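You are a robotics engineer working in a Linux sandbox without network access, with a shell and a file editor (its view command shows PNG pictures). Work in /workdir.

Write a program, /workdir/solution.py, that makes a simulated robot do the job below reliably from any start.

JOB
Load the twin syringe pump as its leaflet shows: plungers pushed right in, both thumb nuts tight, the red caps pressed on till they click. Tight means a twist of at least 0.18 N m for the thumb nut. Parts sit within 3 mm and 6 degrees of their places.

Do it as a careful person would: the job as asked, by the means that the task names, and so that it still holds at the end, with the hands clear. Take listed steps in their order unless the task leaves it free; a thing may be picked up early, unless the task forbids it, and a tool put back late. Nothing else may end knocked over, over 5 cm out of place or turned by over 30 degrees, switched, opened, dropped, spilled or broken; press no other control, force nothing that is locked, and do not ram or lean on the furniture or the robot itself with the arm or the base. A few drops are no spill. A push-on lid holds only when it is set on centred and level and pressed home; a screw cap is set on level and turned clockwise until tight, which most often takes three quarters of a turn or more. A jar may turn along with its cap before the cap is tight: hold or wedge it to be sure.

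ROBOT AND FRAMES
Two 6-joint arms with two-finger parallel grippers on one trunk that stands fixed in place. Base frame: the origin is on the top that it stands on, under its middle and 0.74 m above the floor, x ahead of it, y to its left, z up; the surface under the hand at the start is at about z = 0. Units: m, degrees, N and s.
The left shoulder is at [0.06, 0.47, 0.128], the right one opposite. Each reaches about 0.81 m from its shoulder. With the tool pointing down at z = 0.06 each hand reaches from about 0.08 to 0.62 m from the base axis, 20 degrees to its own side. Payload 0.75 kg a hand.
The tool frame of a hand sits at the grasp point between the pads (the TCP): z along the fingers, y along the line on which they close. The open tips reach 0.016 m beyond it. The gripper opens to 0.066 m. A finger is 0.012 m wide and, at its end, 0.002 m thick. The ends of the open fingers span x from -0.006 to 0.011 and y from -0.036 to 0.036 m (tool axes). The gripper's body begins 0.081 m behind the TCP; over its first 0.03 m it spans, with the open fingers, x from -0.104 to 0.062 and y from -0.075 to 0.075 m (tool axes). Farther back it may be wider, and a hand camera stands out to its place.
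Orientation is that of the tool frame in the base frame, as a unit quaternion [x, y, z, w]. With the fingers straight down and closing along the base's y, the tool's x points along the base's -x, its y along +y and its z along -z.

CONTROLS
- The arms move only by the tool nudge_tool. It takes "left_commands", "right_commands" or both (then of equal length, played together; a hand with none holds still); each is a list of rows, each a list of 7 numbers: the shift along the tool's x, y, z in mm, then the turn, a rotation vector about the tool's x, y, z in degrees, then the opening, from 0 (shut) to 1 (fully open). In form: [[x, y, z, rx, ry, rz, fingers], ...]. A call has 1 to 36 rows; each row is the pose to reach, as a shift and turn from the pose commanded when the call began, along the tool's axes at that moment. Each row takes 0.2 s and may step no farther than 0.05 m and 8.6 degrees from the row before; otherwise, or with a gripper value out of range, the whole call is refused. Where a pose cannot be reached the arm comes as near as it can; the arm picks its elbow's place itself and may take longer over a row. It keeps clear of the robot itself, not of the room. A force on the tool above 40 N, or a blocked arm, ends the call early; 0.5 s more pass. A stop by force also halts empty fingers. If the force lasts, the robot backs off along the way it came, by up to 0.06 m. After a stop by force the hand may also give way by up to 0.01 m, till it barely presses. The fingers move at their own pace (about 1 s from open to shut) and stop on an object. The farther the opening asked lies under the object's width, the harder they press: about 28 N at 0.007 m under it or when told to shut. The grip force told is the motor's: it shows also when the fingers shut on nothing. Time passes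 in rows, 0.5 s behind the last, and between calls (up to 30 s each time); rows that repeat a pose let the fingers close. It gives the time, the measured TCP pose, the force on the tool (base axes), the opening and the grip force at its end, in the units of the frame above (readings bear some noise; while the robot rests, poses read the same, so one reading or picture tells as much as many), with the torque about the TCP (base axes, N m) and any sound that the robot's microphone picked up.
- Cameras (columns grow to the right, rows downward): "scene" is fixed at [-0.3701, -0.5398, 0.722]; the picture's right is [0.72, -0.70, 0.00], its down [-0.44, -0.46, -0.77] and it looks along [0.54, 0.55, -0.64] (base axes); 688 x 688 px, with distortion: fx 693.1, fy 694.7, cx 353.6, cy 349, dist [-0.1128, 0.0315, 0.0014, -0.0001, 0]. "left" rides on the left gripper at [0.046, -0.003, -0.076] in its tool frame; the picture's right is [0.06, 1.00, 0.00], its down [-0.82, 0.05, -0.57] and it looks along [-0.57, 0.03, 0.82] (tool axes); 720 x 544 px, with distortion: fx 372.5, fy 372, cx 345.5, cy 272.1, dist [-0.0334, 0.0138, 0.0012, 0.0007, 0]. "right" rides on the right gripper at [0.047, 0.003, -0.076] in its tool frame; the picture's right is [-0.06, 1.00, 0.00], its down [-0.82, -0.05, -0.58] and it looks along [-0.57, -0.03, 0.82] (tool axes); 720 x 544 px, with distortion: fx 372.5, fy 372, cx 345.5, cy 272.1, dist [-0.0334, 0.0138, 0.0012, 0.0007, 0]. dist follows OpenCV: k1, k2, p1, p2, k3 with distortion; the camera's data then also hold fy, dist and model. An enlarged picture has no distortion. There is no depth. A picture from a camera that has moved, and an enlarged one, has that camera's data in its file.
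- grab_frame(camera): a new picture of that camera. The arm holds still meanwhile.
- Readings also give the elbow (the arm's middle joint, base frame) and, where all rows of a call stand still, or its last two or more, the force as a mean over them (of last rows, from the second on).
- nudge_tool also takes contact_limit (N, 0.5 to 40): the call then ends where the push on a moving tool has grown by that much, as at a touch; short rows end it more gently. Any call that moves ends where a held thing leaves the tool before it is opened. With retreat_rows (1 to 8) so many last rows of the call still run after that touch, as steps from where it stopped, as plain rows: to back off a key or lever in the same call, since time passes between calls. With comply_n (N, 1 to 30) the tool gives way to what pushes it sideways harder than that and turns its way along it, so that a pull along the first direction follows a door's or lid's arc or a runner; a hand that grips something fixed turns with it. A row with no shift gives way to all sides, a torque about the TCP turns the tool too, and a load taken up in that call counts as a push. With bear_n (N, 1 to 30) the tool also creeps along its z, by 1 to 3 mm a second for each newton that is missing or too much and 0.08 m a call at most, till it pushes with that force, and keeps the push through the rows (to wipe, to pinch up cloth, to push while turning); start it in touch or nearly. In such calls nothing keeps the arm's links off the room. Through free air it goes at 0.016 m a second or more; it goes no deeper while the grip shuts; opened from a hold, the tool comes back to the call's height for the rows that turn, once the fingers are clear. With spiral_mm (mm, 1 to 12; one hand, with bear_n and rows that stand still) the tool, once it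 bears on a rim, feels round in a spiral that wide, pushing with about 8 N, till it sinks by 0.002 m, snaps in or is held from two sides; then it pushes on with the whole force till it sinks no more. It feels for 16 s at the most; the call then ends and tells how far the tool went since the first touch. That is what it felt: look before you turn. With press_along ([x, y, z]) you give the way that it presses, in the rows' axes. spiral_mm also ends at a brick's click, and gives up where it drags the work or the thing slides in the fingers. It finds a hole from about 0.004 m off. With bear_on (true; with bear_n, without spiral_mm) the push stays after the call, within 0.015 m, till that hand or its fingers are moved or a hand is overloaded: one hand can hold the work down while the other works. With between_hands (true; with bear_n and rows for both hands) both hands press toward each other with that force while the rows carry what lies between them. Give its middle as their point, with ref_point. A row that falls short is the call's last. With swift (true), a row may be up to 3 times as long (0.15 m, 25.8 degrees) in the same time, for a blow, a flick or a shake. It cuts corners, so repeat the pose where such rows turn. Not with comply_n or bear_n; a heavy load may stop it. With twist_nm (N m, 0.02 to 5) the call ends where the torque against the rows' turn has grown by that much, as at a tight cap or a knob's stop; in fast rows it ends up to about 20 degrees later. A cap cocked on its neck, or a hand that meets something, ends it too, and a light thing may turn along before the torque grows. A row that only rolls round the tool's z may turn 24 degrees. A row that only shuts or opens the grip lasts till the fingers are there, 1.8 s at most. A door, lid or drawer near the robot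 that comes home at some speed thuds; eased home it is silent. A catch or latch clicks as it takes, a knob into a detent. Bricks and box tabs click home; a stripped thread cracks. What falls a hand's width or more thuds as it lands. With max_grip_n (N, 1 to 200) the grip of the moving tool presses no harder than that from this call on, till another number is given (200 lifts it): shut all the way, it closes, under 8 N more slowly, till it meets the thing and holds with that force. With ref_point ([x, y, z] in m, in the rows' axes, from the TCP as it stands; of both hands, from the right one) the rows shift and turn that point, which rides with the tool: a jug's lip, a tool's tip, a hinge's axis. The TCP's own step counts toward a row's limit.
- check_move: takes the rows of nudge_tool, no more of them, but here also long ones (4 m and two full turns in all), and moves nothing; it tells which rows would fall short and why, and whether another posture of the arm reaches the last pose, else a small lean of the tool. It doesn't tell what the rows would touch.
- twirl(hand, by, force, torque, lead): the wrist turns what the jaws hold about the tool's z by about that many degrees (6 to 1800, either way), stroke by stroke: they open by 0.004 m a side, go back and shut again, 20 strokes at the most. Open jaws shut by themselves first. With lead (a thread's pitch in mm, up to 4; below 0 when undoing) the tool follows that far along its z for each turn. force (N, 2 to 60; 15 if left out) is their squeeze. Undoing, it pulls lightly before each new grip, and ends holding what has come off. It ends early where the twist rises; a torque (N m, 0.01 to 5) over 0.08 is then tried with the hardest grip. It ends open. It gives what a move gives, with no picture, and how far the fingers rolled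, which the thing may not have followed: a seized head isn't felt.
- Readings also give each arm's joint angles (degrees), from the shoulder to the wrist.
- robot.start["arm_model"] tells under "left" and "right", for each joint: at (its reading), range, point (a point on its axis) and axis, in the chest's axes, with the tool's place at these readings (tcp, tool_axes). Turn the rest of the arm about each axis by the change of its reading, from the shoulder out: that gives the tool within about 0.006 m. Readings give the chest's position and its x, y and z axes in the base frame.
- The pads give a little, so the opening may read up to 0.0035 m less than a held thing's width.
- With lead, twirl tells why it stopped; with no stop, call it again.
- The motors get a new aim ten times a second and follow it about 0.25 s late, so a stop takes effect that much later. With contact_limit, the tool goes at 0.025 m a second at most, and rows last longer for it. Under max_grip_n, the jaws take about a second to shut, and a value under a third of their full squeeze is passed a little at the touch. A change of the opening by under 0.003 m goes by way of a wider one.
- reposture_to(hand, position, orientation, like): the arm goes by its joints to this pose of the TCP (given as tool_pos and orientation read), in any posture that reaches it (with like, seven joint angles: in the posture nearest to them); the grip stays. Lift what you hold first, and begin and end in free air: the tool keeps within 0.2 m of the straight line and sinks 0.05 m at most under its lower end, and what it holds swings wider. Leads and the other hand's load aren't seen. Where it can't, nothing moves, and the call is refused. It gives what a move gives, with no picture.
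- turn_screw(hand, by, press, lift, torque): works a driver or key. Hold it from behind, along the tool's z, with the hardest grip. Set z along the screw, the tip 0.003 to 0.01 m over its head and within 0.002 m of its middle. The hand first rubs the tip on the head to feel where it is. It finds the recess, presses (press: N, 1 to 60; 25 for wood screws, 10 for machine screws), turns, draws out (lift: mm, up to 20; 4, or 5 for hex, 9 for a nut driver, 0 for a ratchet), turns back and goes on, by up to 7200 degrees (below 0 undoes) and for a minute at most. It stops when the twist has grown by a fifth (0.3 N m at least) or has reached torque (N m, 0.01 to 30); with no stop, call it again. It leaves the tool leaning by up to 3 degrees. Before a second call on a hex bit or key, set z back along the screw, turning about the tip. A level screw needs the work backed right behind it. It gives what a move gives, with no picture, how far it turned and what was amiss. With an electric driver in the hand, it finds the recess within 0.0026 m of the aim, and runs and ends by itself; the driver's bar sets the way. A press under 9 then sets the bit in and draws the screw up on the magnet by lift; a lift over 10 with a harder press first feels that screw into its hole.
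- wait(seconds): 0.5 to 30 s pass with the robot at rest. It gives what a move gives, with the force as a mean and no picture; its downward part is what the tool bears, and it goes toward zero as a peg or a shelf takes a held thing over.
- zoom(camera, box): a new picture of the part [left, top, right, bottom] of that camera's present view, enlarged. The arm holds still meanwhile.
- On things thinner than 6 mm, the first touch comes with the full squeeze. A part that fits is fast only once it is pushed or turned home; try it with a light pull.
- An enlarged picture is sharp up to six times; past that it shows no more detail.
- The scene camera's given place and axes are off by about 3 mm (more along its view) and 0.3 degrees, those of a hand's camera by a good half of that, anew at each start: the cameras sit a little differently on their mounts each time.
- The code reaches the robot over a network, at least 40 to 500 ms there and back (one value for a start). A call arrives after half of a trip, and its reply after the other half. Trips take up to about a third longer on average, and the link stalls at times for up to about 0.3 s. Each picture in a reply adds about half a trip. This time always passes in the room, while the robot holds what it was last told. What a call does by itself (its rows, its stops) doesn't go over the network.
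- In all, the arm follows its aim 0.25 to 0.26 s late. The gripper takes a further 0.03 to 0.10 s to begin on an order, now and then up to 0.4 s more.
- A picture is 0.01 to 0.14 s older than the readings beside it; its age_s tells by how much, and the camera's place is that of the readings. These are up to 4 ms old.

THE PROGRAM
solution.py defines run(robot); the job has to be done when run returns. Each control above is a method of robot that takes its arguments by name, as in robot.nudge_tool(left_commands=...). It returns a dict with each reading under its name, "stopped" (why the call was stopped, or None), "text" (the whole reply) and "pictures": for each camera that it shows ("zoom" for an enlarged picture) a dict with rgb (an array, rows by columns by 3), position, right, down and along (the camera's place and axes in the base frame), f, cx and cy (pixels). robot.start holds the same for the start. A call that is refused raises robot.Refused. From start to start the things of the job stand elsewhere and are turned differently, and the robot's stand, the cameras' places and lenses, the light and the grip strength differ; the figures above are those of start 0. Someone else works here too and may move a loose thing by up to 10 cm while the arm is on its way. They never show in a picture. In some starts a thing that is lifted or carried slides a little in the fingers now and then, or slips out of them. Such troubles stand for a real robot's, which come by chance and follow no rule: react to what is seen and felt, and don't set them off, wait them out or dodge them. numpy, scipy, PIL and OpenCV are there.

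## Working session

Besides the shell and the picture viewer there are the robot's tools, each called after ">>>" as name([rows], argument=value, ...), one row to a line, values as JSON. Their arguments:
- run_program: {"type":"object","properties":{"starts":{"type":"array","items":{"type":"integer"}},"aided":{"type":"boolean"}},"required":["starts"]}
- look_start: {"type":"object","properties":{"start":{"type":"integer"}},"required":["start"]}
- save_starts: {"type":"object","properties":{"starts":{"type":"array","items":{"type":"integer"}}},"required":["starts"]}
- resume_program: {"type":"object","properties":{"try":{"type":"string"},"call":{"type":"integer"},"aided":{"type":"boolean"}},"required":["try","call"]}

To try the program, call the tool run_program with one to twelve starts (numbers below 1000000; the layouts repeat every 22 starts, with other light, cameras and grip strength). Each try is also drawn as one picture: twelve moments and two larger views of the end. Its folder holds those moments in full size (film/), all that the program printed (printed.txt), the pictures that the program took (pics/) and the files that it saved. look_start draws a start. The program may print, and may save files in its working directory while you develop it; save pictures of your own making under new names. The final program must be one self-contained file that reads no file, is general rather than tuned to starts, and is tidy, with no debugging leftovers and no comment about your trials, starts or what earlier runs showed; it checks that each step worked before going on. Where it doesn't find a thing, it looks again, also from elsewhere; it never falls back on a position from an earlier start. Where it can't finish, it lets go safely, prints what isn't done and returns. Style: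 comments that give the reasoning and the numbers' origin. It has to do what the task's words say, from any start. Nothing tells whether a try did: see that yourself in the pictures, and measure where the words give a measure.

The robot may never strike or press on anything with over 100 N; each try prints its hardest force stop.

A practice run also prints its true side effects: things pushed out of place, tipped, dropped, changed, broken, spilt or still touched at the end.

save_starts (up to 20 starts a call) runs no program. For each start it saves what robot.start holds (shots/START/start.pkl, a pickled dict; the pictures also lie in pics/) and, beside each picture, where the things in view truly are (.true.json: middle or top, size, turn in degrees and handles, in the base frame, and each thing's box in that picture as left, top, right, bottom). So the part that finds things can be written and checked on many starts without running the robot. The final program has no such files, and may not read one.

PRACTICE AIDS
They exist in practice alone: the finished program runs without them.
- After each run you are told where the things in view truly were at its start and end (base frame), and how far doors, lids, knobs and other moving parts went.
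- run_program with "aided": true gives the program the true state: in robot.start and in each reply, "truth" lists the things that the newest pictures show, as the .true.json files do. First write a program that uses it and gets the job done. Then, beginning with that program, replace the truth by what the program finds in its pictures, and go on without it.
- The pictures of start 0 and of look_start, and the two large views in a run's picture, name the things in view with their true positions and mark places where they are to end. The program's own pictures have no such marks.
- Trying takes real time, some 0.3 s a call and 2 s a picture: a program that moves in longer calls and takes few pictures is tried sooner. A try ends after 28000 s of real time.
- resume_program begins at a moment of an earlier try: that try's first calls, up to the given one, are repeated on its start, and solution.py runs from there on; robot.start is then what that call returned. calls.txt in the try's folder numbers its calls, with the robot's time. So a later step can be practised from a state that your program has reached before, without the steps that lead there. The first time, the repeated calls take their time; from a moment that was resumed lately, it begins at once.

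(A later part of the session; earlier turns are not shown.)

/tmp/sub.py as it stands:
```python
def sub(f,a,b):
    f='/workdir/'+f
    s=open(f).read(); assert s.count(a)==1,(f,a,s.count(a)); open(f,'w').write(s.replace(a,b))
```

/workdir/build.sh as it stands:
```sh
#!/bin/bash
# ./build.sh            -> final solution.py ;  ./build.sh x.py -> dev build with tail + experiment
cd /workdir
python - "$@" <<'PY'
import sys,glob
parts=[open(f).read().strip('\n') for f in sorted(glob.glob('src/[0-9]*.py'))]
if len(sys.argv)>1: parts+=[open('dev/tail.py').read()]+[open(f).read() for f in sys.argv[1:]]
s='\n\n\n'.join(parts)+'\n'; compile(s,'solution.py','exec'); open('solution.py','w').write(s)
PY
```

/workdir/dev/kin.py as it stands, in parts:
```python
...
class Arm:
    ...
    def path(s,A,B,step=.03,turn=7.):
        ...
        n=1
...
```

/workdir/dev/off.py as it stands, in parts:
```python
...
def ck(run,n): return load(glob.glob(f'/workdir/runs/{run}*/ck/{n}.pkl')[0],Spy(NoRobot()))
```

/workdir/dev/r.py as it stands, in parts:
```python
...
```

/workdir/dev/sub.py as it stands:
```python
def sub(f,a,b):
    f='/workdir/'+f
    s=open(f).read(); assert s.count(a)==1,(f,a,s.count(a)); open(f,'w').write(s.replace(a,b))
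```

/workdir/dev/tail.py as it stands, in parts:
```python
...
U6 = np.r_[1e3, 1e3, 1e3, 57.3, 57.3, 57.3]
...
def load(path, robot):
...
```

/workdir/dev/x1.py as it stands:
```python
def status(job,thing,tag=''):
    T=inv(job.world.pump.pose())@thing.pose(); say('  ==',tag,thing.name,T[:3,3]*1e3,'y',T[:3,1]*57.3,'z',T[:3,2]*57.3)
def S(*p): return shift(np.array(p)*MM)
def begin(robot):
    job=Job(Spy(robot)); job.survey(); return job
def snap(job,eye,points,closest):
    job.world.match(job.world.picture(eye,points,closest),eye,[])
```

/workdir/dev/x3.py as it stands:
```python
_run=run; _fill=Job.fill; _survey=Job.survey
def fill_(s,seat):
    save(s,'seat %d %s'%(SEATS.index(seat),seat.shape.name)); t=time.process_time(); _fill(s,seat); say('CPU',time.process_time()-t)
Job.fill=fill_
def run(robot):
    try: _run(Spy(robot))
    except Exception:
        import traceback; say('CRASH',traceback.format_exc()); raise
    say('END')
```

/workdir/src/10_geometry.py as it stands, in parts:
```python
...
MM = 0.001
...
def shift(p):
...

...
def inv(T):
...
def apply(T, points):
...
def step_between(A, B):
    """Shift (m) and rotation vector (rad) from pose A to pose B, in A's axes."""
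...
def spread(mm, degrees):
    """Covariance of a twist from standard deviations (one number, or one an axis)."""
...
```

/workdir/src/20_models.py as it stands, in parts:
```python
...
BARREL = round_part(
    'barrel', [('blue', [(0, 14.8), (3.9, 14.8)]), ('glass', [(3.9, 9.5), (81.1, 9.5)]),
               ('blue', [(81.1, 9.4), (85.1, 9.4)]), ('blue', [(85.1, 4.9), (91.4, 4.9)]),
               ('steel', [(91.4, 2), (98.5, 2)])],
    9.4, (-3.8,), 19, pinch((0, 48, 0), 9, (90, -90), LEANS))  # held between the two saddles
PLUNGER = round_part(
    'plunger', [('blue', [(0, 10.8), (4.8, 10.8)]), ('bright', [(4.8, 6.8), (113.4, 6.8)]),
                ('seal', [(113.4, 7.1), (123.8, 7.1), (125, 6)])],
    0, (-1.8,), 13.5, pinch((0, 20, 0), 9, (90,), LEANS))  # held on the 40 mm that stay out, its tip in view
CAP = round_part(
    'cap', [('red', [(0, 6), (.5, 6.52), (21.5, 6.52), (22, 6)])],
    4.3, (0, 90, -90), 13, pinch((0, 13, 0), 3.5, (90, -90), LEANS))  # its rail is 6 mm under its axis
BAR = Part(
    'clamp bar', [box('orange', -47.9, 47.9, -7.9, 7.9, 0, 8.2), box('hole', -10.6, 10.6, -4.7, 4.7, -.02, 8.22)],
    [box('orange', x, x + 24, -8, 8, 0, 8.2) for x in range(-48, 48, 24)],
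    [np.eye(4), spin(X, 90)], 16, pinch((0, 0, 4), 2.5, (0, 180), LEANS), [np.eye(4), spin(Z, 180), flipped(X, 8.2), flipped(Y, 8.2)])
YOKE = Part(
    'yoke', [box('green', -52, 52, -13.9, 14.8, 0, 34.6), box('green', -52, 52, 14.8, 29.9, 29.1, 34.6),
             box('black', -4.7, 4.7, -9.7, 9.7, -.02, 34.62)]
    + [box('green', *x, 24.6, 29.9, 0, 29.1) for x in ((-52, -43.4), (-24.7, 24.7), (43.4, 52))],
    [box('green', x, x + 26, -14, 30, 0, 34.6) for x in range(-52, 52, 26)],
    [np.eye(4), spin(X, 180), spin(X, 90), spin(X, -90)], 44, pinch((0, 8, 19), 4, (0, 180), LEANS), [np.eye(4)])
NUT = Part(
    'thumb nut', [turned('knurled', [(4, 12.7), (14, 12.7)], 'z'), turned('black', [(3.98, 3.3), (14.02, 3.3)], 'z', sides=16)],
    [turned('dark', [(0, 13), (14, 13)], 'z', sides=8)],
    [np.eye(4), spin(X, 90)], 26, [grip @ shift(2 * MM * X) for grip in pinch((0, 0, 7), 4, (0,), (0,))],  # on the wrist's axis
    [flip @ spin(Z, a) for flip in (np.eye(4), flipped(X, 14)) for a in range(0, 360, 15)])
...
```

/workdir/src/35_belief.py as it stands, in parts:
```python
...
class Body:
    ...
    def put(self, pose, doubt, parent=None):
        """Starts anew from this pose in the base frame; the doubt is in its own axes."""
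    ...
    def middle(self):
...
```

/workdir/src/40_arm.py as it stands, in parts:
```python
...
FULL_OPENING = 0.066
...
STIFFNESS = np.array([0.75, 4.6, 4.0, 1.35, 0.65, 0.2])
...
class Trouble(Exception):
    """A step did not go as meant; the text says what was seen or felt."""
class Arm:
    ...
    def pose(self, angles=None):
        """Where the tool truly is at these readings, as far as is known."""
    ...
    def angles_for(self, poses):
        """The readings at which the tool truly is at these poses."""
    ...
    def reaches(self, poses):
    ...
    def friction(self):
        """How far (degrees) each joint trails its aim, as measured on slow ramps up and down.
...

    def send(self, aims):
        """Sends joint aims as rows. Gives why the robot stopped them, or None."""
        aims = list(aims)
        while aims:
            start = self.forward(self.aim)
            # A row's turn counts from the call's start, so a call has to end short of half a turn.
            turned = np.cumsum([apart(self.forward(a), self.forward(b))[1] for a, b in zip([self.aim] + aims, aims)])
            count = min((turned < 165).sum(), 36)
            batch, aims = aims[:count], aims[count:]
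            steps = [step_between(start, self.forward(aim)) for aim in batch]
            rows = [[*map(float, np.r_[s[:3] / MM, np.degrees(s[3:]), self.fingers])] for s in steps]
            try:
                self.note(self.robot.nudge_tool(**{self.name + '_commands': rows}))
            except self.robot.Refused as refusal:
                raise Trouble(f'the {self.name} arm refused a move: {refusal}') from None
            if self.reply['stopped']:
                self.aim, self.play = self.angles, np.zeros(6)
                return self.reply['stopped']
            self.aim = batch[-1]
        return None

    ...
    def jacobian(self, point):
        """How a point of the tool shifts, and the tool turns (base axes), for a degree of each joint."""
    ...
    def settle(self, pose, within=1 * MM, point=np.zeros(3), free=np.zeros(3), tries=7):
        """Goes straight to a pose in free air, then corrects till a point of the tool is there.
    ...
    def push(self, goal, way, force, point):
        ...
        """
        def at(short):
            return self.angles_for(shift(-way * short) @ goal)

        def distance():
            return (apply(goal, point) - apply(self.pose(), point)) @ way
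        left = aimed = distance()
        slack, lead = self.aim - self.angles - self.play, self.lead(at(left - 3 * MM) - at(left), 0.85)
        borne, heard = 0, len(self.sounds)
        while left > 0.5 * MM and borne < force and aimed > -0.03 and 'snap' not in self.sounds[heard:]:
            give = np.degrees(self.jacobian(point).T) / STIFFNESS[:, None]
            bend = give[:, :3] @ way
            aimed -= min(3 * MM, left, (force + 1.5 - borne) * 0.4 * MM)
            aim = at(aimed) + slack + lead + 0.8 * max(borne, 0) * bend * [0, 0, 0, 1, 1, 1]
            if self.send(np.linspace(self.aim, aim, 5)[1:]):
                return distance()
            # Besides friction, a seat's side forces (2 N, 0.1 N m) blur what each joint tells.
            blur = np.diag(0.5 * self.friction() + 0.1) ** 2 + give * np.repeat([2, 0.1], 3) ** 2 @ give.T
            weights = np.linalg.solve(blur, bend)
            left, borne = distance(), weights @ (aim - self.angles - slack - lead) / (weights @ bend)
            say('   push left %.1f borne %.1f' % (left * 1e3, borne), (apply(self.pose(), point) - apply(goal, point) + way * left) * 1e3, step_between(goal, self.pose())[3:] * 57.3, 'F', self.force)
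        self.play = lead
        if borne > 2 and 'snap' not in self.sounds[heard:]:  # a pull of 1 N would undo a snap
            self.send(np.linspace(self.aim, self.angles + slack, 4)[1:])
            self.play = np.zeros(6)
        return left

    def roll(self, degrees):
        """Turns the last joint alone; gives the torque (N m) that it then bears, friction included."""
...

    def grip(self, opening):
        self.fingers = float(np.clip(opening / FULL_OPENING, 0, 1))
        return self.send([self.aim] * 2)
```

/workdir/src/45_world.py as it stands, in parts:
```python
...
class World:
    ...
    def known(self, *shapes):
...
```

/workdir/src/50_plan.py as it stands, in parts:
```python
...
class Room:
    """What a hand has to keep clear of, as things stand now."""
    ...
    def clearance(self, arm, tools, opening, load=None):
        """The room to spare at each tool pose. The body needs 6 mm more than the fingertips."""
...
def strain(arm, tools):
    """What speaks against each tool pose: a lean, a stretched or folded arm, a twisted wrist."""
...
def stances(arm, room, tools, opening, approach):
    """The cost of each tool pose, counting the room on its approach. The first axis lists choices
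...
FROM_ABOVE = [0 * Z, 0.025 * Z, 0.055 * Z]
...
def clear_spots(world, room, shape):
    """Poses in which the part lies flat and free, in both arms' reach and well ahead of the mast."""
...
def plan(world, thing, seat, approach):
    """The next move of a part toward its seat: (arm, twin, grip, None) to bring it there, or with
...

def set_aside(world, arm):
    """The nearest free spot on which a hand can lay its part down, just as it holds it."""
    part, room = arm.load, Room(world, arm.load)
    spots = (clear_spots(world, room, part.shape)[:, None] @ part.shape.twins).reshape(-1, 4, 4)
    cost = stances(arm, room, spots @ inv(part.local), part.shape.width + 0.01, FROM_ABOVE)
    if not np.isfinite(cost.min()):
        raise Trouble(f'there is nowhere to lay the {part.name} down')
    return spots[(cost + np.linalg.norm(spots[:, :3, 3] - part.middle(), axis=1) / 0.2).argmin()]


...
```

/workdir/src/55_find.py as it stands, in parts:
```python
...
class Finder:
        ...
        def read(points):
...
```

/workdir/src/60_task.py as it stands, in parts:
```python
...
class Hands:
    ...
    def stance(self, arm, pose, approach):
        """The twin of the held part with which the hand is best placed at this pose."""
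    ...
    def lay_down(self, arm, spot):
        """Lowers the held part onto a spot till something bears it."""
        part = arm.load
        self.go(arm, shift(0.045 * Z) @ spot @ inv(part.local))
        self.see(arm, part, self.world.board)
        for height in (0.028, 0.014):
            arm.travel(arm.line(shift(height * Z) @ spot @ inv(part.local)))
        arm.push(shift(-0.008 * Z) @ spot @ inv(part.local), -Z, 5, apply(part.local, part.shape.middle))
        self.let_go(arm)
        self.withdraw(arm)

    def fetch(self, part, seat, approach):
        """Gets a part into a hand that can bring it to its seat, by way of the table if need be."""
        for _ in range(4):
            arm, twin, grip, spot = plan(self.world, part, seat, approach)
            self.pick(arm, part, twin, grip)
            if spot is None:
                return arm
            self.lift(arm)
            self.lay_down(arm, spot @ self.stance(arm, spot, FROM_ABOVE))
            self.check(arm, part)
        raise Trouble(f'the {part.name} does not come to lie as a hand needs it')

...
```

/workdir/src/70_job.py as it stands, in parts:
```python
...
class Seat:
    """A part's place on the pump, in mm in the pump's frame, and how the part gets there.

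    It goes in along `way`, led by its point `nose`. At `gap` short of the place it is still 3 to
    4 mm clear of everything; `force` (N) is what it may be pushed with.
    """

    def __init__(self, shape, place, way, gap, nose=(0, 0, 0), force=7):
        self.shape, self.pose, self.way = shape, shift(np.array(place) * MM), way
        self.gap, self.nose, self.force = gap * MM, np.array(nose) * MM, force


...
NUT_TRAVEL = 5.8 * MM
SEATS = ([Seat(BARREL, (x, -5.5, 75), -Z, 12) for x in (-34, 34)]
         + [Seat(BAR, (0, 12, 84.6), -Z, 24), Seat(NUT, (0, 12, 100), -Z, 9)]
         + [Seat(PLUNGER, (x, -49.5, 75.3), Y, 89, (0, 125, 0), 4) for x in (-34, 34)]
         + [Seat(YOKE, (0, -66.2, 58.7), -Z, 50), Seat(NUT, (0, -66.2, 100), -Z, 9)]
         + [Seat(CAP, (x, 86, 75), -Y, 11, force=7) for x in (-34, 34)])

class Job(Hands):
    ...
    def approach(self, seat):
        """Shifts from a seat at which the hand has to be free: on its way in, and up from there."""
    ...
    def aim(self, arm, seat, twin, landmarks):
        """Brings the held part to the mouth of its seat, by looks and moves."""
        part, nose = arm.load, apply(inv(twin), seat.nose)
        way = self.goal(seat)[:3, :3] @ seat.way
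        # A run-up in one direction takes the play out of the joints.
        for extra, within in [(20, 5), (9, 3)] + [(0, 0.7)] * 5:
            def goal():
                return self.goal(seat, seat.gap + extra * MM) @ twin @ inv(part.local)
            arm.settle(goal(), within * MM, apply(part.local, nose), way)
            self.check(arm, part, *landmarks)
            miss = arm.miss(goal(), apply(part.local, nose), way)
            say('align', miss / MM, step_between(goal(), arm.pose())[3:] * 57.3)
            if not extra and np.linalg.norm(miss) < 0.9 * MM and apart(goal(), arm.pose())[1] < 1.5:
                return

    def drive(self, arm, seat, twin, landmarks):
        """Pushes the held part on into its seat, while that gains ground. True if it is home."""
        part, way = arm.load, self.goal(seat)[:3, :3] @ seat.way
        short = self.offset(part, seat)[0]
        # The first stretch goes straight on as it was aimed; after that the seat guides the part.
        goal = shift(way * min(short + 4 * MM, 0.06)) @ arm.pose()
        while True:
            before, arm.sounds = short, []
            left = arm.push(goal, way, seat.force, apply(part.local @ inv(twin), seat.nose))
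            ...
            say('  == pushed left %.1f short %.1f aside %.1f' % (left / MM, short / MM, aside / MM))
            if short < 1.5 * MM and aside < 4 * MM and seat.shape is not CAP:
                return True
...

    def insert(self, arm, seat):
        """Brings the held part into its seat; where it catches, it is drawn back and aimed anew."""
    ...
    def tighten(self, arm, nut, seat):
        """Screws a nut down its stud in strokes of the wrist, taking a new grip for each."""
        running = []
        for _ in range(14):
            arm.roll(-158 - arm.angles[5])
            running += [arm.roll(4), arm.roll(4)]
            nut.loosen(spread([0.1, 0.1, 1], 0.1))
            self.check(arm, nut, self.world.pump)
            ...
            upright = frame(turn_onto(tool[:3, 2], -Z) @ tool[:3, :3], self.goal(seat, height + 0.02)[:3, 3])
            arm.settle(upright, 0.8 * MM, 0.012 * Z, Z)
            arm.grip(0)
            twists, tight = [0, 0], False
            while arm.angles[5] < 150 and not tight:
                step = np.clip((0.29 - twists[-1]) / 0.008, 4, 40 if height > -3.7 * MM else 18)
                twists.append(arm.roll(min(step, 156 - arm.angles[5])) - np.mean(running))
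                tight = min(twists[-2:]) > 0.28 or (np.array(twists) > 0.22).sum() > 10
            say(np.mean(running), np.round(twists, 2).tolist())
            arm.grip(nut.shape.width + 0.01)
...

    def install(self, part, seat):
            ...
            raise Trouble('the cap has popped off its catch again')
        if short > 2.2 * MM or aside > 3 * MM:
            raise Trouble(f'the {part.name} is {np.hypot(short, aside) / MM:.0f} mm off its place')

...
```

```bash
cd /workdir; cat > /tmp/e.py <<'E'
import sys; sys.path.insert(0,'dev')
from sub import sub
# push
sub('src/40_arm.py','''        borne, heard = 0, len(self.sounds)
        while left > 0.5 * MM and borne < force and aimed > -0.03 and 'snap' not in self.sounds[heard:]:
            give = np.degrees(self.jacobian(point).T) / STIFFNESS[:, None]
            bend = give[:, :3] @ way
            aimed -= min(3 * MM, left, (force + 1.5 - borne) * 0.4 * MM)
''','''        borne, heard, begun = 0, len(self.sounds), left
        while left > 0.5 * MM and borne < force and aimed > -0.03 and 'snap' not in self.sounds[heard:]:
            slope = self.jacobian(point)
            give = np.degrees(slope.T) / STIFFNESS[:, None]
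            bend = give[:, :3] @ way
            # Strides grow once the mouth of a seat is passed, and shrink with the load (about 1 N a mm).
            aimed -= min(np.clip(0.6 * (begun - left), 3 * MM, 9 * MM), left + 0.5 * MM, (force + 1 - borne) * 0.8 * MM)
''')
sub('src/40_arm.py','''            # Besides friction, a seat's side forces (2 N, 0.1 N m) blur what each joint tells.
            blur = np.diag(0.5 * self.friction() + 0.1) ** 2 + give * np.repeat([2, 0.1], 3) ** 2 @ give.T
''','''            # What each joint tells is blurred by its friction, by a seat's side forces (2 N, 0.1 N m) and
            # by the scatter of each call's aim, which is large in the joints of a stretched arm.
            scatter = np.linalg.inv(self.jacobian(np.zeros(3)))
            blur = (np.diag(0.5 * self.friction() + 0.1) ** 2 + give * np.repeat([2, 0.1], 3) ** 2 @ give.T
                    + scatter @ spread(0.7, 0.3) @ scatter.T)
''')
sub('src/40_arm.py','''            slope = self.jacobian(point)
            give = np.degrees(slope.T) / STIFFNESS[:, None]
''','''            give = np.degrees(self.jacobian(point).T) / STIFFNESS[:, None]
''')
sub('src/40_arm.py','''    def send(self, aims):''','''    def send(self, aims, **options):''')
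sub('src/40_arm.py','''self.robot.nudge_tool(**{self.name + '_commands': rows})''','''self.robot.nudge_tool(**{self.name + '_commands': rows}, **options)''')
sub('src/40_arm.py','''    def grip(self, opening):
        self.fingers = float(np.clip(opening / FULL_OPENING, 0, 1))
        return self.send([self.aim] * 2)''','''    def grip(self, opening, squeeze=200):
        self.fingers = float(np.clip(opening / FULL_OPENING, 0, 1))
        return self.send([self.aim] * 2, max_grip_n=squeeze)''')
# seats
sub('src/70_job.py','''    4 mm clear of everything; `force` (N) is what it may be pushed with.
    """

    def __init__(self, shape, place, way, gap, nose=(0, 0, 0), force=7):
        self.shape, self.pose, self.way = shape, shift(np.array(place) * MM), way
        self.gap, self.nose, self.force = gap * MM, np.array(nose) * MM, force
''','''    4 mm clear of everything. It has to be aimed to within `fit`, may be pushed with `force` (N),
    and is home when it is seen less than `slack` short: caught on anything, it would be more.
    """

    def __init__(self, shape, place, way, gap, fit, slack, force=10, nose=(0, 0, 0)):
        self.shape, self.pose, self.way, self.force = shape, shift(np.array(place) * MM), way, force
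        self.gap, self.fit, self.slack, self.nose = gap * MM, fit * MM, slack * MM, np.array(nose) * MM
''')
sub('src/70_job.py','''SEATS = ([Seat(BARREL, (x, -5.5, 75), -Z, 12) for x in (-34, 34)]
         + [Seat(BAR, (0, 12, 84.6), -Z, 24), Seat(NUT, (0, 12, 100), -Z, 9)]
         + [Seat(PLUNGER, (x, -49.5, 75.3), Y, 89, (0, 125, 0), 4) for x in (-34, 34)]
         + [Seat(YOKE, (0, -66.2, 58.7), -Z, 50), Seat(NUT, (0, -66.2, 100), -Z, 9)]
         + [Seat(CAP, (x, 86, 75), -Y, 11, force=7) for x in (-34, 34)])''','''SEATS = ([Seat(BARREL, (x, -5.5, 75), -Z, 12, 1, 2.5) for x in (-34, 34)]
         + [Seat(BAR, (0, 12, 85.2), -Z, 24, 1.3, 3), Seat(NUT, (0, 12, 100), -Z, 9, 0.9, 2)]
         + [Seat(PLUNGER, (x, -49.5, 75.3), Y, 89, 0.9, 1.5, 5, (0, 125, 0)) for x in (-34, 34)]
         + [Seat(YOKE, (0, -66.2, 59.2), -Z, 50, 1.2, 3), Seat(NUT, (0, -66.2, 100), -Z, 9, 0.9, 2)]
         + [Seat(CAP, (x, 86, 75), -Y, 11, 1, 2, 7) for x in (-34, 34)])''')
sub('src/70_job.py','''        for extra, within in [(20, 5), (9, 3)] + [(0, 0.7)] * 5:''','''        for extra, within in [(20, 5 * MM), (9, 3 * MM)] + [(0, 0.85 * seat.fit)] * 5:''')
sub('src/70_job.py','''arm.settle(goal(), within * MM, apply''','''arm.settle(goal(), within, apply''')
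sub('src/70_job.py','''np.linalg.norm(miss) < 0.9 * MM and''','''np.linalg.norm(miss) < seat.fit and''')
sub('src/70_job.py','''        goal = shift(way * min(short + 4 * MM, 0.06)) @ arm.pose()''','''        past = 4 * MM if seat.way[1] else 1 * MM  # what goes in downward needs no pressing
        goal = shift(way * min(short + past, 0.06)) @ arm.pose()''')
sub('src/70_job.py','''            if short < 1.5 * MM and aside''','''            if short < seat.slack and aside''')
sub('src/70_job.py','''        if short > 2.2 * MM or aside > 3 * MM:''','''        if short > seat.slack + 0.5 * MM or aside > 3 * MM:''')
sub('src/70_job.py','''        running = []
        for _ in range(14):
            arm.roll(-158 - arm.angles[5])
            running += [arm.roll(4), arm.roll(4)]
''','''        running = []
        for _ in range(14):
            arm.roll(-158 - arm.angles[5])
            running += [arm.roll(3) for _ in range(3 - 2 * bool(running))]
''')
sub('src/70_job.py','''            arm.settle(upright, 0.8 * MM, 0.012 * Z, Z)
            arm.grip(0)
            twists, tight = [0, 0], False
            while arm.angles[5] < 150 and not tight:
                step = np.clip((0.29 - twists[-1]) / 0.008, 4, 40 if height > -3.7 * MM else 18)
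                twists.append(arm.roll(min(step, 156 - arm.angles[5])) - np.mean(running))
                tight = min(twists[-2:]) > 0.28 or (np.array(twists) > 0.22).sum() > 10
''','''            arm.settle(upright, 1 * MM, 0.012 * Z, Z)
            arm.grip(0, squeeze=26)  # the pads then slip at 0.4 N m, which spares the thread
            twists, tight = [0, 0], False
            while arm.angles[5] < 150 and not tight:
                step = 12 if twists[-1] > 0.2 else 30 if twists[-1] > 0.1 else 156 if height > -3.2 * MM else 63
                twists.append(arm.roll(min(step, 156 - arm.angles[5])) - np.mean(running))
                tight = min(twists[-2:]) > 0.28 or (np.array(twists) > 0.23).sum() > 6
''')
sub('src/60_task.py','''            self.lay_down(arm, spot @ self.stance(arm, spot, FROM_ABOVE))
''','''            self.lay_down(arm, set_aside(self.world, arm, spot))
''')
sub('src/50_plan.py','''def set_aside(world, arm):
    """The nearest free spot on which a hand can lay its part down, just as it holds it."""
    part, room = arm.load, Room(world, arm.load)
    spots = (clear_spots(world, room, part.shape)[:, None] @ part.shape.twins).reshape(-1, 4, 4)
    cost = stances(arm, room, spots @ inv(part.local), part.shape.width + 0.01, FROM_ABOVE)
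    if not np.isfinite(cost.min()):
        raise Trouble(f'there is nowhere to lay the {part.name} down')
    return spots[(cost + np.linalg.norm(spots[:, :3, 3] - part.middle(), axis=1) / 0.2).argmin()]
''','''def set_aside(world, arm, wanted=None):
    """A free spot on which a hand can lay its part down just as it holds it: the wanted, or the nearest."""
    part, room = arm.load, Room(world, arm.load)
    for spots in ([] if wanted is None else [wanted[None]]) + [clear_spots(world, room, part.shape)]:
        spots = (spots[:, None] @ part.shape.twins).reshape(-1, 4, 4)
        cost = stances(arm, room, spots @ inv(part.local), part.shape.width + 0.01, FROM_ABOVE)
        if np.isfinite(cost.min()):
            near = part.middle() if wanted is None else wanted[:3, 3]
            return spots[(cost + np.linalg.norm(spots[:, :3, 3] - near, axis=1) / 0.2).argmin()]
    raise Trouble(f'there is nowhere to lay the {part.name} down')
''')
sub('src/60_task.py','''-Z, 5, apply(part.local, part.shape.middle))''','''-Z, 6, apply(part.local, part.shape.middle))''')
E
python /tmp/e.py
cat > /tmp/t.py <<'E'
exec(open('/workdir/dev/off.py').read())
job=ck('033_start1',117); w=job.world
bar=w.known(BAR)[0]; seat=SEATS[2]
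arm,twin,grip,spot=plan(w,bar,job.goal(seat),job.approach(seat))
T=bar.pose()@twin@grip
bar.put(bar.pose()@twin,spread(1,1),arm); bar.local=inv(grip); arm.load=bar
print(spot, set_aside(w,arm,spot))
room=Room(w,bar)
tools=spot@BAR.twins@grip
for op in (.02,.026,.033): print(room.clearance(arm,tools,op)*1e3, strain(arm,tools))
E
python /tmp/t.py
```

```text
plan clamp bar take [inf 0.6] give [0.3 inf] direct inf 0 0
  relay 6.6270928116959835 1 3 [295. -60.   0.] 90.0 168 4.862712587941282
  relay 5.0481825849011965 1 3 [ 104.5 -117.2   23.8] -89.93409845959677 168 5.0481825849011965
[[ 0.   1.  -0.   0.1]
 [-1.   0.   0.  -0.1]
 [ 0.   0.   1.   0. ]
 [ 0.   0.   0.   1. ]] [[-0.  -1.  -0.   0.1]
 [ 1.  -0.   0.  -0.1]
 [-0.  -0.   1.   0. ]
 [ 0.   0.   0.   1. ]]
[  15.8   10.  -213.4 -213.6] [inf 0.5 inf inf]
[  15.8   10.  -213.4 -213.6] [inf 0.5 inf inf]
[  15.8   10.  -213.4 -213.6] [inf 0.5 inf inf]
```

```bash
cd /workdir; cat >> /tmp/t.py <<'E'
np.set_printoptions(precision=3)
d=pickle.load(open('runs/033_start1/v/0130.pkl','rb'))
L=[d['mount']@t[1] for t in d['things'] if t[0]=='clamp bar'][0]
print(L, inv(grip), step_between(inv(grip),L)*U6)
tools=spot@BAR.twins@inv(L)
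for op in (.02,.026,.033): print(room.clearance(arm,tools,op)*1e3, strain(arm,tools), arm.angles_for(tools)[1])
for o in FROM_ABOVE: print(room.clearance(arm,shift(o)@tools,.02)*1e3, arm.reaches(shift(o)@tools))
print(stances(arm,room,tools,.02,FROM_ABOVE))
E
python /tmp/t.py | tail -20
```

```text
 [ 1.  -0.   0.  -0.1]
 [-0.  -0.   1.   0. ]
 [ 0.   0.   0.   1. ]]
[  15.8   10.  -213.4 -213.6] [inf 0.5 inf inf]
[  15.8   10.  -213.4 -213.6] [inf 0.5 inf inf]
[  15.8   10.  -213.4 -213.6] [inf 0.5 inf inf]
[[-0.761 -0.041  0.648 -0.002]
 [-0.036  0.999  0.021 -0.   ]
 [-0.648 -0.007 -0.762  0.019]
 [ 0.     0.     0.     1.   ]] [[-0.94   0.     0.342  0.001]
 [ 0.     1.     0.     0.   ]
 [-0.342  0.    -0.94   0.019]
 [ 0.     0.     0.     1.   ]] [  2.467  -0.108  -1.399  -0.831 -20.393  -2.265]
[  11.208  -26.014 -176.258 -176.766] [  inf 1.847   inf   inf] [ 84.966  37.987  79.399  -4.181 103.548  -7.556]
[  11.208  -26.014 -176.258 -176.766] [  inf 1.847   inf   inf] [ 84.966  37.987  79.399  -4.181 103.548  -7.556]
[  11.208  -26.014 -176.258 -176.766] [  inf 1.847   inf   inf] [ 84.966  37.987  79.399  -4.181 103.548  -7.556]
[  11.208  -26.014 -176.258 -176.766] [False  True False False]
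[  18.838   -9.614 -151.258 -151.766] [False  True False False]
[  24.      -3.526 -121.258 -121.766] [ True  True False False]
[inf inf inf inf]
```

```bash
cd /workdir; ./build.sh dev/x1.py dev/x3.py
```

```text
(no output)
```

>>> run_program(starts=[3,4,5,6])

```text
start 3: the program ran to its end; ended at 1070 s after 565 calls; force stops 0; side effects: none; picture: runs/034_start3/film.png
truly, at the start (base frame, m): syringe pump middle [0.18, 0.12, 0.056], turned -90.0 degrees; syringe barrel middle [0.084, -0.107, 0.029], turned -94.0 degrees; plunger middle [0.189, -0.109, 0.029], turned -89.0 degrees; syringe barrel middle [0.134, -0.107, 0.029], turned -92.0 degrees; plunger middle [0.239, -0.109, 0.029], turned -70.0 degrees; clamp bar middle [0.096, -0.285, 0.015], turned -57.0 degrees; pusher yoke middle [0.238, -0.377, 0.025], turned -126.0 degrees; tip cap middle [0.084, -0.218, 0.029], turned 0.0 degrees; thumb nut middle [0.189, -0.218, 0.017], turned 90.0 degrees; tip cap middle [0.129, -0.218, 0.029], turned 0.0 degrees; thumb nut middle [0.269, -0.239, 0.017], turned -164.0 degrees; yellow collection tube middle [0.267, -0.552, 0.043], turned -90.0 degrees; blue collection tube middle [0.311, -0.552, 0.043], turned -90.0 degrees; red collection tube middle [0.355, -0.552, 0.043], turned -90.0 degrees; extraction cartridge middle [0.269, -0.599, 0.043], turned -90.0 degrees; extraction cartridge middle [0.313, -0.599, 0.043], turned -90.0 degrees
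truly, at the end (base frame, m): syringe pump middle [0.189, 0.107, 0.056], turned -90.0 degrees; syringe barrel middle [0.223, 0.15, 0.082], turned -180.0 degrees; plunger middle [0.189, -0.109, 0.029], turned -64.0 degrees; syringe barrel middle [0.155, 0.151, 0.082], turned -91.0 degrees; plunger middle [0.239, -0.109, 0.029], turned -62.0 degrees; clamp bar middle [0.189, 0.118, 0.096], turned 90.0 degrees; pusher yoke middle [0.238, -0.377, 0.025], turned -126.0 degrees; tip cap middle [0.084, -0.218, 0.029], turned 0.0 degrees; thumb nut middle [0.189, 0.119, 0.107], turned -35.0 degrees; tip cap middle [0.129, -0.218, 0.029], turned 0.0 degrees; thumb nut middle [0.269, -0.239, 0.017], turned -164.0 degrees; blue collection tube middle [0.311, -0.552, 0.043], turned -90.0 degrees; red collection tube middle [0.355, -0.552, 0.043], turned -90.0 degrees; yellow collection tube middle [0.267, -0.552, 0.043], turned -90.0 degrees; extraction cartridge middle [0.313, -0.599, 0.043], turned -90.0 degrees; extraction cartridge middle [0.355, -0.598, 0.043], turned -90.0 degrees
trying again: the picture does not show the clamp bar as expected
trying again: the left wrist was stopped: stopped in row 4 (left hand): the held thing left the tool; the commanded pose is now the measured one
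trying again: the left wrist was stopped: stopped in row 4 (left hand): the held thing left the tool; the commanded pose is now the measured one
trying again: the left wrist was stopped: stopped in row 4 (left hand): the held thing left the tool; the commanded pose is now the measured one
trying again: the left wrist was stopped: stopped in row 1 (left hand): the held thing left the tool; the commanded pose is now the measured one
trying again: the left wrist was stopped: stopped in row 4 (left hand): the held thing left the tool; the commanded pose is now the measured one
trying again: the left wrist was stopped: stopped in row 4 (left hand): the held thing left the tool; the commanded pose is now the measured one
trying again: the left wrist was stopped: stopped in row 4 (left hand): the held thing left the tool; the commanded pose is now the measured one
trying again: the left wrist was stopped: stopped in row 4 (left hand): the held thing left the tool; the commanded pose is now the measured one
giving up: the thumb nut is not in its place after eight tries
not done: thumb nut
not done: plunger
not done: plunger
not done: yoke
not done: thumb nut
not done: cap
not done: cap

start 4: the program ran to its end; ended at 1564 s after 985 calls; force stops 0; side effects: none; picture: runs/034_start4/film.png
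truly, at the start (base frame, m): syringe pump middle [0.18, 0.12, 0.056], turned -90.0 degrees; syringe barrel middle [0.08, -0.114, 0.029], turned -95.0 degrees; plunger middle [0.185, -0.117, 0.029], turned -107.0 degrees; syringe barrel middle [0.13, -0.114, 0.029], turned -94.0 degrees; plunger middle [0.235, -0.117, 0.029], turned -89.0 degrees; clamp bar middle [0.012, -0.285, 0.01], turned 122.0 degrees; pusher yoke middle [0.145, -0.325, 0.027], turned 165.0 degrees; tip cap middle [0.08, -0.225, 0.029], turned 0.0 degrees; thumb nut middle [0.185, -0.225, 0.017], turned 90.0 degrees; tip cap middle [0.125, -0.225, 0.029], turned 0.0 degrees; green collection tube middle [0.399, -0.552, 0.043], turned -90.0 degrees; red collection tube middle [0.355, -0.552, 0.043], turned -90.0 degrees; vacuum gauge middle [0.449, -0.552, 0.03], turned -90.0 degrees; extraction cartridge middle [0.399, -0.6, 0.043], turned -90.0 degrees; blue collection tube middle [0.311, -0.552, 0.043], turned -90.0 degrees; extraction cartridge middle [0.355, -0.598, 0.043], turned -90.0 degrees
truly, at the end (base frame, m): syringe pump middle [0.163, 0.147, 0.056], turned -96.0 degrees; syringe barrel middle [0.201, 0.188, 0.082], turned -110.0 degrees; plunger middle [0.13, 0.164, 0.081], turned -7.0 degrees; syringe barrel middle [0.134, 0.195, 0.082], turned 174.0 degrees; plunger middle [0.198, 0.156, 0.081], turned -101.0 degrees; clamp bar middle [0.164, 0.16, 0.096], turned -96.0 degrees; pusher yoke middle [0.157, 0.089, 0.083], turned -97.0 degrees; tip cap middle [0.08, -0.225, 0.029], turned 0.0 degrees; thumb nut middle [0.164, 0.159, 0.107], turned -1.0 degrees; tip cap middle [0.125, -0.225, 0.029], turned 0.0 degrees; thumb nut middle [0.156, 0.081, 0.108], turned -105.0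 degrees; blue collection tube middle [0.311, -0.552, 0.043], turned -90.0 degrees; red collection tube middle [0.355, -0.552, 0.043], turned -90.0 degrees; extraction cartridge middle [0.313, -0.599, 0.043], turned -90.0 degrees; yellow collection tube middle [0.267, -0.552, 0.043], turned -90.0 degrees; extraction cartridge middle [0.355, -0.598, 0.043], turned -90.0 degrees
trying again: the picture does not show the clamp bar as expected
trying again: the left wrist was stopped: stopped in row 4 (left hand): the held thing left the tool; the commanded pose is now the measured one
trying again: the left wrist was stopped: stopped in row 1 (left hand): the held thing left the tool; the commanded pose is now the measured one
trying again: the left wrist was stopped: stopped in row 4 (left hand): the held thing left the tool; the commanded pose is now the measured one
trying again: the left wrist was stopped: stopped in row 4 (left hand): the held thing left the tool; the commanded pose is now the measured one
trying again: the right wrist was stopped: stopped in row 1 (right hand): the held thing left the tool; the commanded pose is now the measured one
trying again: the left wrist was stopped: stopped in row 4 (left hand): the held thing left the tool; the commanded pose is now the measured one
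trying again: the left wrist was stopped: stopped in row 1 (left hand): the held thing left the tool; the commanded pose is now the measured one
trying again: the left wrist was stopped: stopped in row 3 (left hand): the held thing left the tool; the commanded pose is now the measured one
trying again: the left wrist was stopped: stopped in row 4 (left hand): the held thing left the tool; the commanded pose is now the measured one
trying again: the left wrist was stopped: stopped in row 4 (left hand): the held thing left the tool; the commanded pose is now the measured one
trying again: the left wrist was stopped: stopped in row 4 (left hand): the held thing left the tool; the commanded pose is now the measured one
trying again: the left wrist was stopped: stopped in row 4 (left hand): the held thing left the tool; the commanded pose is now the measured one
giving up: the thumb nut is not in its place after eight tries
not done: thumb nut
not done: cap
not done: cap

start 5: the program crashed; ended at 857 s after 423 calls; force stops 0; side effects: sp plunger1 is still touched; picture: runs/034_start5/film.png
truly, at the start (base frame, m): syringe pump middle [0.18, 0.22, 0.056], turned -90.0 degrees; syringe barrel middle [0.09, -0.001, 0.029], turned -96.0 degrees; plunger middle [0.195, -0.005, 0.029], turned -102.0 degrees; syringe barrel middle [0.14, -0.001, 0.029], turned -94.0 degrees; plunger middle [0.245, -0.005, 0.029], turned -86.0 degrees; clamp bar middle [0.086, -0.185, 0.015], turned -47.0 degrees; pusher yoke middle [0.214, -0.33, 0.017], turned 66.0 degrees; tip cap middle [0.089, -0.113, 0.029], turned 0.0 degrees; thumb nut middle [0.194, -0.113, 0.017], turned 90.0 degrees; tip cap middle [0.134, -0.113, 0.029], turned 0.0 degrees; thumb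 nut middle [0.331, -0.102, 0.007], turned -61.0 degrees; syringe pump leaflet middle [0.467, 0.109, 0.133], turned -90.0 degrees; parts board middle [0.169, -0.093, 0.013], turned -90.0 degrees; blue collection tube middle [0.311, -0.452, 0.043], turned -90.0 degrees; red collection tube middle [0.355, -0.452, 0.043], turned -90.0 degrees; green collection tube middle [0.399, -0.452, 0.043], turned -90.0 degrees
truly, at the end (base frame, m): syringe pump middle [0.179, 0.222, 0.056], turned -91.0 degrees; syringe barrel middle [0.213, 0.265, 0.082], turned -102.0 degrees; plunger middle [0.145, 0.235, 0.081], turned -80.0 degrees; syringe barrel middle [0.145, 0.266, 0.082], turned -70.0 degrees; plunger middle [0.216, 0.115, 0.084], turned 180.0 degrees; clamp bar middle [0.179, 0.233, 0.096], turned 89.0 degrees; pusher yoke middle [0.214, -0.33, 0.017], turned 66.0 degrees; tip cap middle [0.089, -0.112, 0.029], turned 0.0 degrees; thumb nut middle [0.152, -0.005, 0.017], turned 114.0 degrees; tip cap middle [0.134, -0.112, 0.029], turned 0.0 degrees; thumb nut middle [0.179, 0.234, 0.107], turned 149.0 degrees; parts board middle [0.169, -0.092, 0.013], turned -90.0 degrees; syringe pump leaflet middle [0.467, 0.109, 0.133], turned -90.0 degrees; extraction cartridge middle [0.313, -0.499, 0.043], turned -90.0 degrees; extraction cartridge middle [0.355, -0.498, 0.043], turned -90.0 degrees; extraction cartridge middle [0.269, -0.499, 0.043], turned -90.0 degrees
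trying again: the picture does not show the thumb nut as expected
trying again: the picture does not show the plunger and the pump and the barrel as expected
giving up: there is nowhere to lay the plunger down
Traceback (most recent call last):
  File "solution.py", line 1994, in run
    try: _run(Spy(robot))
         ~~~~^^^^^^^^^^^^
  File "solution.py", line 1880, in run
    job.finish()
    ~~~~~~~~~~^^
  File "solution.py", line 1870, in finish
    self.free(arm)
    ~~~~~~~~~^^^^^
  File "solution.py", line 1669, in free
    self.lay_down(arm, set_aside(self.world, arm))
                       ~~~~~~~~~^^^^^^^^^^^^^^^^^
  File "solution.py", line 1238, in set_aside
    raise Trouble(f'there is nowhere to lay the {part.name} down')
<run_path>.Trouble: there is nowhere to lay the plunger down

start 6: the program ran to its end; ended at 282 s after 119 calls; force stops 0; side effects: none; picture: runs/034_start6/film.png
truly, at the start (base frame, m): syringe pump middle [0.18, 0.12, 0.056], turned -90.0 degrees; syringe barrel middle [0.089, -0.131, 0.029], turned -92.0 degrees; plunger middle [0.194, -0.13, 0.029], turned -81.0 degrees; syringe barrel middle [0.139, -0.129, 0.029], turned -91.0 degrees; plunger middle [0.244, -0.129, 0.029], turned -65.0 degrees; clamp bar middle [-0.01, -0.182, 0.005], turned -76.0 degrees; pusher yoke middle [0.249, -0.395, 0.025], turned 51.0 degrees; tip cap middle [0.092, -0.242, 0.029], turned 2.0 degrees; thumb nut middle [0.189, -0.228, 0.017], turned 13.0 degrees; tip cap middle [0.137, -0.241, 0.029], turned 2.0 degrees; thumb nut middle [0.297, -0.178, 0.007], turned 17.0 degrees; parts board middle [0.171, -0.22, 0.013], turned -88.0 degrees; yellow collection tube middle [0.267, -0.552, 0.043], turned -90.0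 degrees; blue collection tube middle [0.311, -0.552, 0.043], turned -90.0 degrees; red collection tube middle [0.355, -0.552, 0.043], turned -90.0 degrees; extraction cartridge middle [0.269, -0.599, 0.043], turned -90.0 degrees
truly, at the end (base frame, m): syringe pump middle [0.18, 0.12, 0.056], turned -90.0 degrees; syringe barrel middle [0.089, -0.131, 0.029], turned -92.0 degrees; plunger middle [0.194, -0.13, 0.029], turned -81.0 degrees; syringe barrel middle [0.139, -0.129, 0.029], turned -91.0 degrees; plunger middle [0.244, -0.129, 0.029], turned -65.0 degrees; clamp bar middle [-0.01, -0.182, 0.005], turned -76.0 degrees; pusher yoke middle [0.249, -0.395, 0.025], turned 51.0 degrees; tip cap middle [0.092, -0.242, 0.029], turned 2.0 degrees; thumb nut middle [0.189, -0.228, 0.017], turned 13.0 degrees; tip cap middle [0.137, -0.241, 0.029], turned 2.0 degrees; thumb nut middle [0.297, -0.178, 0.007], turned 17.0 degrees; blue collection tube middle [0.311, -0.552, 0.043], turned -90.0 degrees; red collection tube middle [0.355, -0.552, 0.043], turned -90.0 degrees; extraction cartridge middle [0.313, -0.599, 0.043], turned -90.0 degrees; extraction cartridge middle [0.355, -0.598, 0.043], turned -90.0 degrees; yellow collection tube middle [0.267, -0.552, 0.043], turned -90.0 degrees
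giving up: the cap does not show clearly
not done: barrel
not done: barrel
not done: clamp bar
not done: thumb nut
not done: plunger
not done: plunger
not done: yoke
not done: thumb nut
not done: cap
not done: cap
```

```bash
cd /workdir; python dev/r.py 034 | cut -c1-260 | grep -v PRINTED; sed -n '/CHECKPOINT seat 3/,$p' runs/034_start3/log.txt | grep -v 'push left\|guess' | cut -c1-170 | sed -n '14,70p'
```

```text
034_start3 
  [21] 0 barrel H p-0.0/0.6 ok(-0.3,0.3) 
  [58] 1 barrel H p0.4/0.8 ok(0.2,0.7) 
  [97] 2 clamp bar H [127] TROUBLE the picture does not show the clamp bar as expected H p0.2/0.6 ok(1.2,0.5) 
  [188] 3 thumb nut H H p-1.5/0.5 s s s s s s s s s H H p-7.3/0.3 s H H p-7.3/0.4 s H H p-7.3/0.3 s H H p-7.2/0.2 s H H p-7.3/0.3 s H H p-7.4/0.3 s H H p-7.4/0.4 s H H [565] END
034_start4 
  [38] 0 barrel H p0.3/0.7 ok(0.6,0.3) 
  [75] 1 barrel H p0.4/0.4 ok(0.8,0.2) 
  [116] 2 clamp bar H [151] TROUBLE the picture does not show the clamp bar as expected H p0.5/0.6 ok(0.9,0.5) 
  [210] 3 thumb nut H H p-0.5/0.6 s s s s s s s s H H p-7.3/0.2 s H H p-7.0/0.1 s H H p-7.1/0.1 s H H p-6.8/0.1 s ok(-6.3,0.4) 
  [485] 4 plunger H p29.4/1.5 p-1.6/2.3 ok(-1.1,1.7) 
  [537] 5 plunger H p27.9/1.4 p-0.9/0.7 ok(-0.9,0.9) 
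  [589] 6 yoke H p1.6/0.9 ok(0.0,0.7) 
  [629] 7 thumb nut H p-1.2/0.6 s s s s s s s s s H H p-6.0/0.3 s H H p-6.2/0.5 s H H p-5.8/0.7 s H H p-6.1/0.7 s H H p-6.1/0.5 s H H p-6.2/0.5 s H H p-6.2/0.1 s H H [985] END
034_start5 
  [27] 0 barrel H p-0.7/0.8 ok(-1.4,0.8) 
  [65] 1 barrel H p0.0/0.6 ok(-0.8,0.7) 
  [99] 2 clamp bar H H p0.8/0.5 ok(1.2,0.8) 
  [159] 3 thumb nut H [189] TROUBLE the picture does not show the thumb nut as expected H H p-1.4/0.3 s s s s s s s s ok(-6.3,0.3) 
  [345] 4 plunger H p29.3/1.4 p-0.1/0.5 ok(0.6,2.3) 
  [400] 5 plunger H [423] TROUBLE the picture does not show the plunger and the pump and the barrel as expected [423] CRASH Traceback (most recent call last):
034_start6 [119] END
[226] look left pump 0.89/64 board 0.89/54 thumb 0.56/70 cam [ 1.2  1.3 -1.3  0.4 -0.5 -0.2] 0.6s
[234] look left pump 0.98/55 board 0.91/21 thumb 0.53/81 cam [ 0.1 -0.6  0.7  0.   0.  -0. ] 0.7s
[238] look left pump 0.94/129 board 0.60/145 thumb 0.71/51 cam [-0.3 -0.8  0.6 -0.4  0.3  0.1] 1.1s
[238] held [ 0.6  0.7 20.5] 0.0241 32.0
[240] look left pump 0.88/255 board 0.66/38 thumb 0.73/26 cam [ 0.2 -0.  -0.5 -0.1 -0.3 -0.2] 0.3s
[240] align [ 2.9 -1.  -3.4] [ 0.8 -0.  -0.1]
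[242] look left pump 0.90/256 board 0.75/27 thumb 0.78/27 cam [ 0.1 -0.2 -0.  -0.1 -0.1  0. ] 0.3s
[242] align [-0.3 -0.1 -0.1] [0.  0.5 0.1]
[244] look left pump 0.90/264 board 0.82/28 thumb 0.80/35 cam [ 0.  -0.  -0.1  0.   0.   0. ] 0.4s
[244] align [-0.1  0.6  0.3] [-0.  -0.1 -0. ]
[248] look left pump 0.91/250 board 0.87/22 thumb 0.79/33 cam [-0.1 -0.   0.   0.  -0.  -0. ] 0.3s
[248]   == pushed left -0.1 short -1.5 aside 0.5
[254] look left pump 0.76/232 thumb 0.79/53 cam [ 0.1  0.3  0.2  0.  -0.   0. ] 0.2s
[254] stroke -0.12168000187722741 0.18320649153145524
[259] 0.11304738043055058 [0.0, 0.0, 0.03, -0.05]
[264] look left pump 0.76/224 thumb 0.80/51 cam [-0.1 -0.  -0.  -0.  -0.1  0. ] 0.2s
[264] stroke -0.04751561345458458 0.15865483039708123
[270] 0.11146455851089543 [0.0, 0.0, 0.0, 0.04]
[275] look left pump 0.75/224 thumb 0.81/54 cam [ 0.1 -0.   0.1  0.   0.  -0. ] 0.2s
[275] stroke -0.7279648421817742 0.23368326310585658
[280] 0.11920211727381817 [0.0, 0.0, -0.02, -0.0]
[285] look left pump 0.76/222 thumb 0.80/53 cam [ 0.   0.  -0.1 -0.  -0.   0. ] 0.1s
[285] stroke -1.5959564137493993 0.19786395726985237
[290] 0.12038638449981524 [0.0, 0.0, 0.02, 0.01]
[295] look left pump 0.76/227 thumb 0.78/55 cam [ 0.1  0.1 -0.1 -0.  -0.   0. ] 0.2s
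[295] stroke -2.3244562815652814 0.15520717364792472
[302] 0.11471672056983843 [0.0, 0.0, 0.05, 0.02]
[307] look left pump 0.76/228 thumb 0.77/53 cam [ 0.1  0.   0.2 -0.  -0.  -0. ] 0.2s
[307] stroke -3.210118338395345 0.16547007185055254
[317] 0.11743469296164419 [0.0, 0.0, 0.01, 0.03, -0.01, -0.04, -0.02]
[322] look left pump 0.77/232 thumb 0.76/52 cam [ 0.   0.  -0.2  0.  -0.   0. ] 0.2s
[322] stroke -4.133184375427875 0.18760526181978648
[328] 0.11399137015518374 [0.0, 0.0, 0.05, 0.02, 0.04, 0.05, -0.0]
[333] look left pump 0.76/232 thumb 0.77/52 cam [-0.  -0.1  0.   0.   0.  -0. ] 0.2s
[333] stroke -4.9449707171648285 0.17373653178808726
[339] 0.11862633871748995 [0.0, 0.0, 0.04, 0.03, 0.01, 0.03, 0.23]
[344] look left pump 0.75/233 thumb 0.75/52 cam [-0.  -0.   0.1 -0.  -0.  -0. ] 0.2s
[344] stroke -5.817415543360177 0.24752121866254867
[348] STOPPED nudge_tool stopped in row 4 (left hand): the held thing left the tool; the commanded pose is now the measured one
[348] TROUBLE the left wrist was stopped: stopped in row 4 (left hand): the held thing left the tool; the commanded pose is now the measured one
[352] look scene pump 0.71/165 board 0.87/269 cam [-0.1 -0.3 -0.7 -0.  -0.  -0. ] 0.2s
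[355] look left pump 0.93/286 board 0.89/224 cam [-0.3 -1.  -1.1 -0.2 -0.1 -0.2] 0.3s
[355] look left thumb 0.84/31 cam [-0.  0. -0.  0.  0.  0.] 0.2s
[355] plan thumb nut take [0.1 inf] give [ 0. inf] direct 0.10066351849826946 0 0
[358] look left pump 0.87/401 board 0.60/6 thumb 0.73/46 | pump 0.87/401 thumb 0.73/46 cam [ 0.1 -0.4 -0.1 -0.  -0.1 -0.1] 0.6s
[361] look left pump 0.88/361 board 0.00/0 thumb 0.75/56 | pump 0.88/361 thumb 0.75/56 cam [ 0.1 -0.2 -0.1  0.   0.   0. ] 0.6s
[366] look left pump 0.87/288 board 0.00/0 thumb 0.74/65 | pump 0.87/289 thumb 0.74/65 cam [-0.1 -0.2 -0.1 -0.  -0.   0. ] 0.6s
[368] look left pump 0.90/284 board 0.00/0 thumb 0.73/36 | pump 0.90/284 thumb 0.73/36 cam [ 0.   0.   0.1 -0.   0.  -0. ] 0.5s
[368]   == pushed left -5.6 short -7.3 aside 0.3
[374] look left pump 0.76/233 thumb 0.73/51 cam [ 0.4  0.6  0.7 -0.  -0.1 -0.1] 0.2s
[374] stroke -6.417034408328991 0.35948297082483066
[379] STOPPED nudge_tool stopped in row 4 (left hand): the held thing left the tool; the commanded pose is now the measured one
[379] TROUBLE the left wrist was stopped: stopped in row 4 (left hand): the held thing left the tool; the commanded pose is now the measured one
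[383] look scene pump 0.73/170 board 0.87/267 cam [-0.2 -0.3 -0.2 -0.   0.  -0. ] 0.2s
[386] look left pump 0.92/285 board 0.90/202 cam [ 0.1 -0.2 -0.5 -0.1 -0.1 -0.1] 0.3s
[386] look left thumb 0.86/29 cam [-0.  0.  0.  0.  0. -0.] 0.2s
[386] plan thumb nut take [0.1 inf] give [ 0. inf] direct 0.09388025634774302 0 0
```

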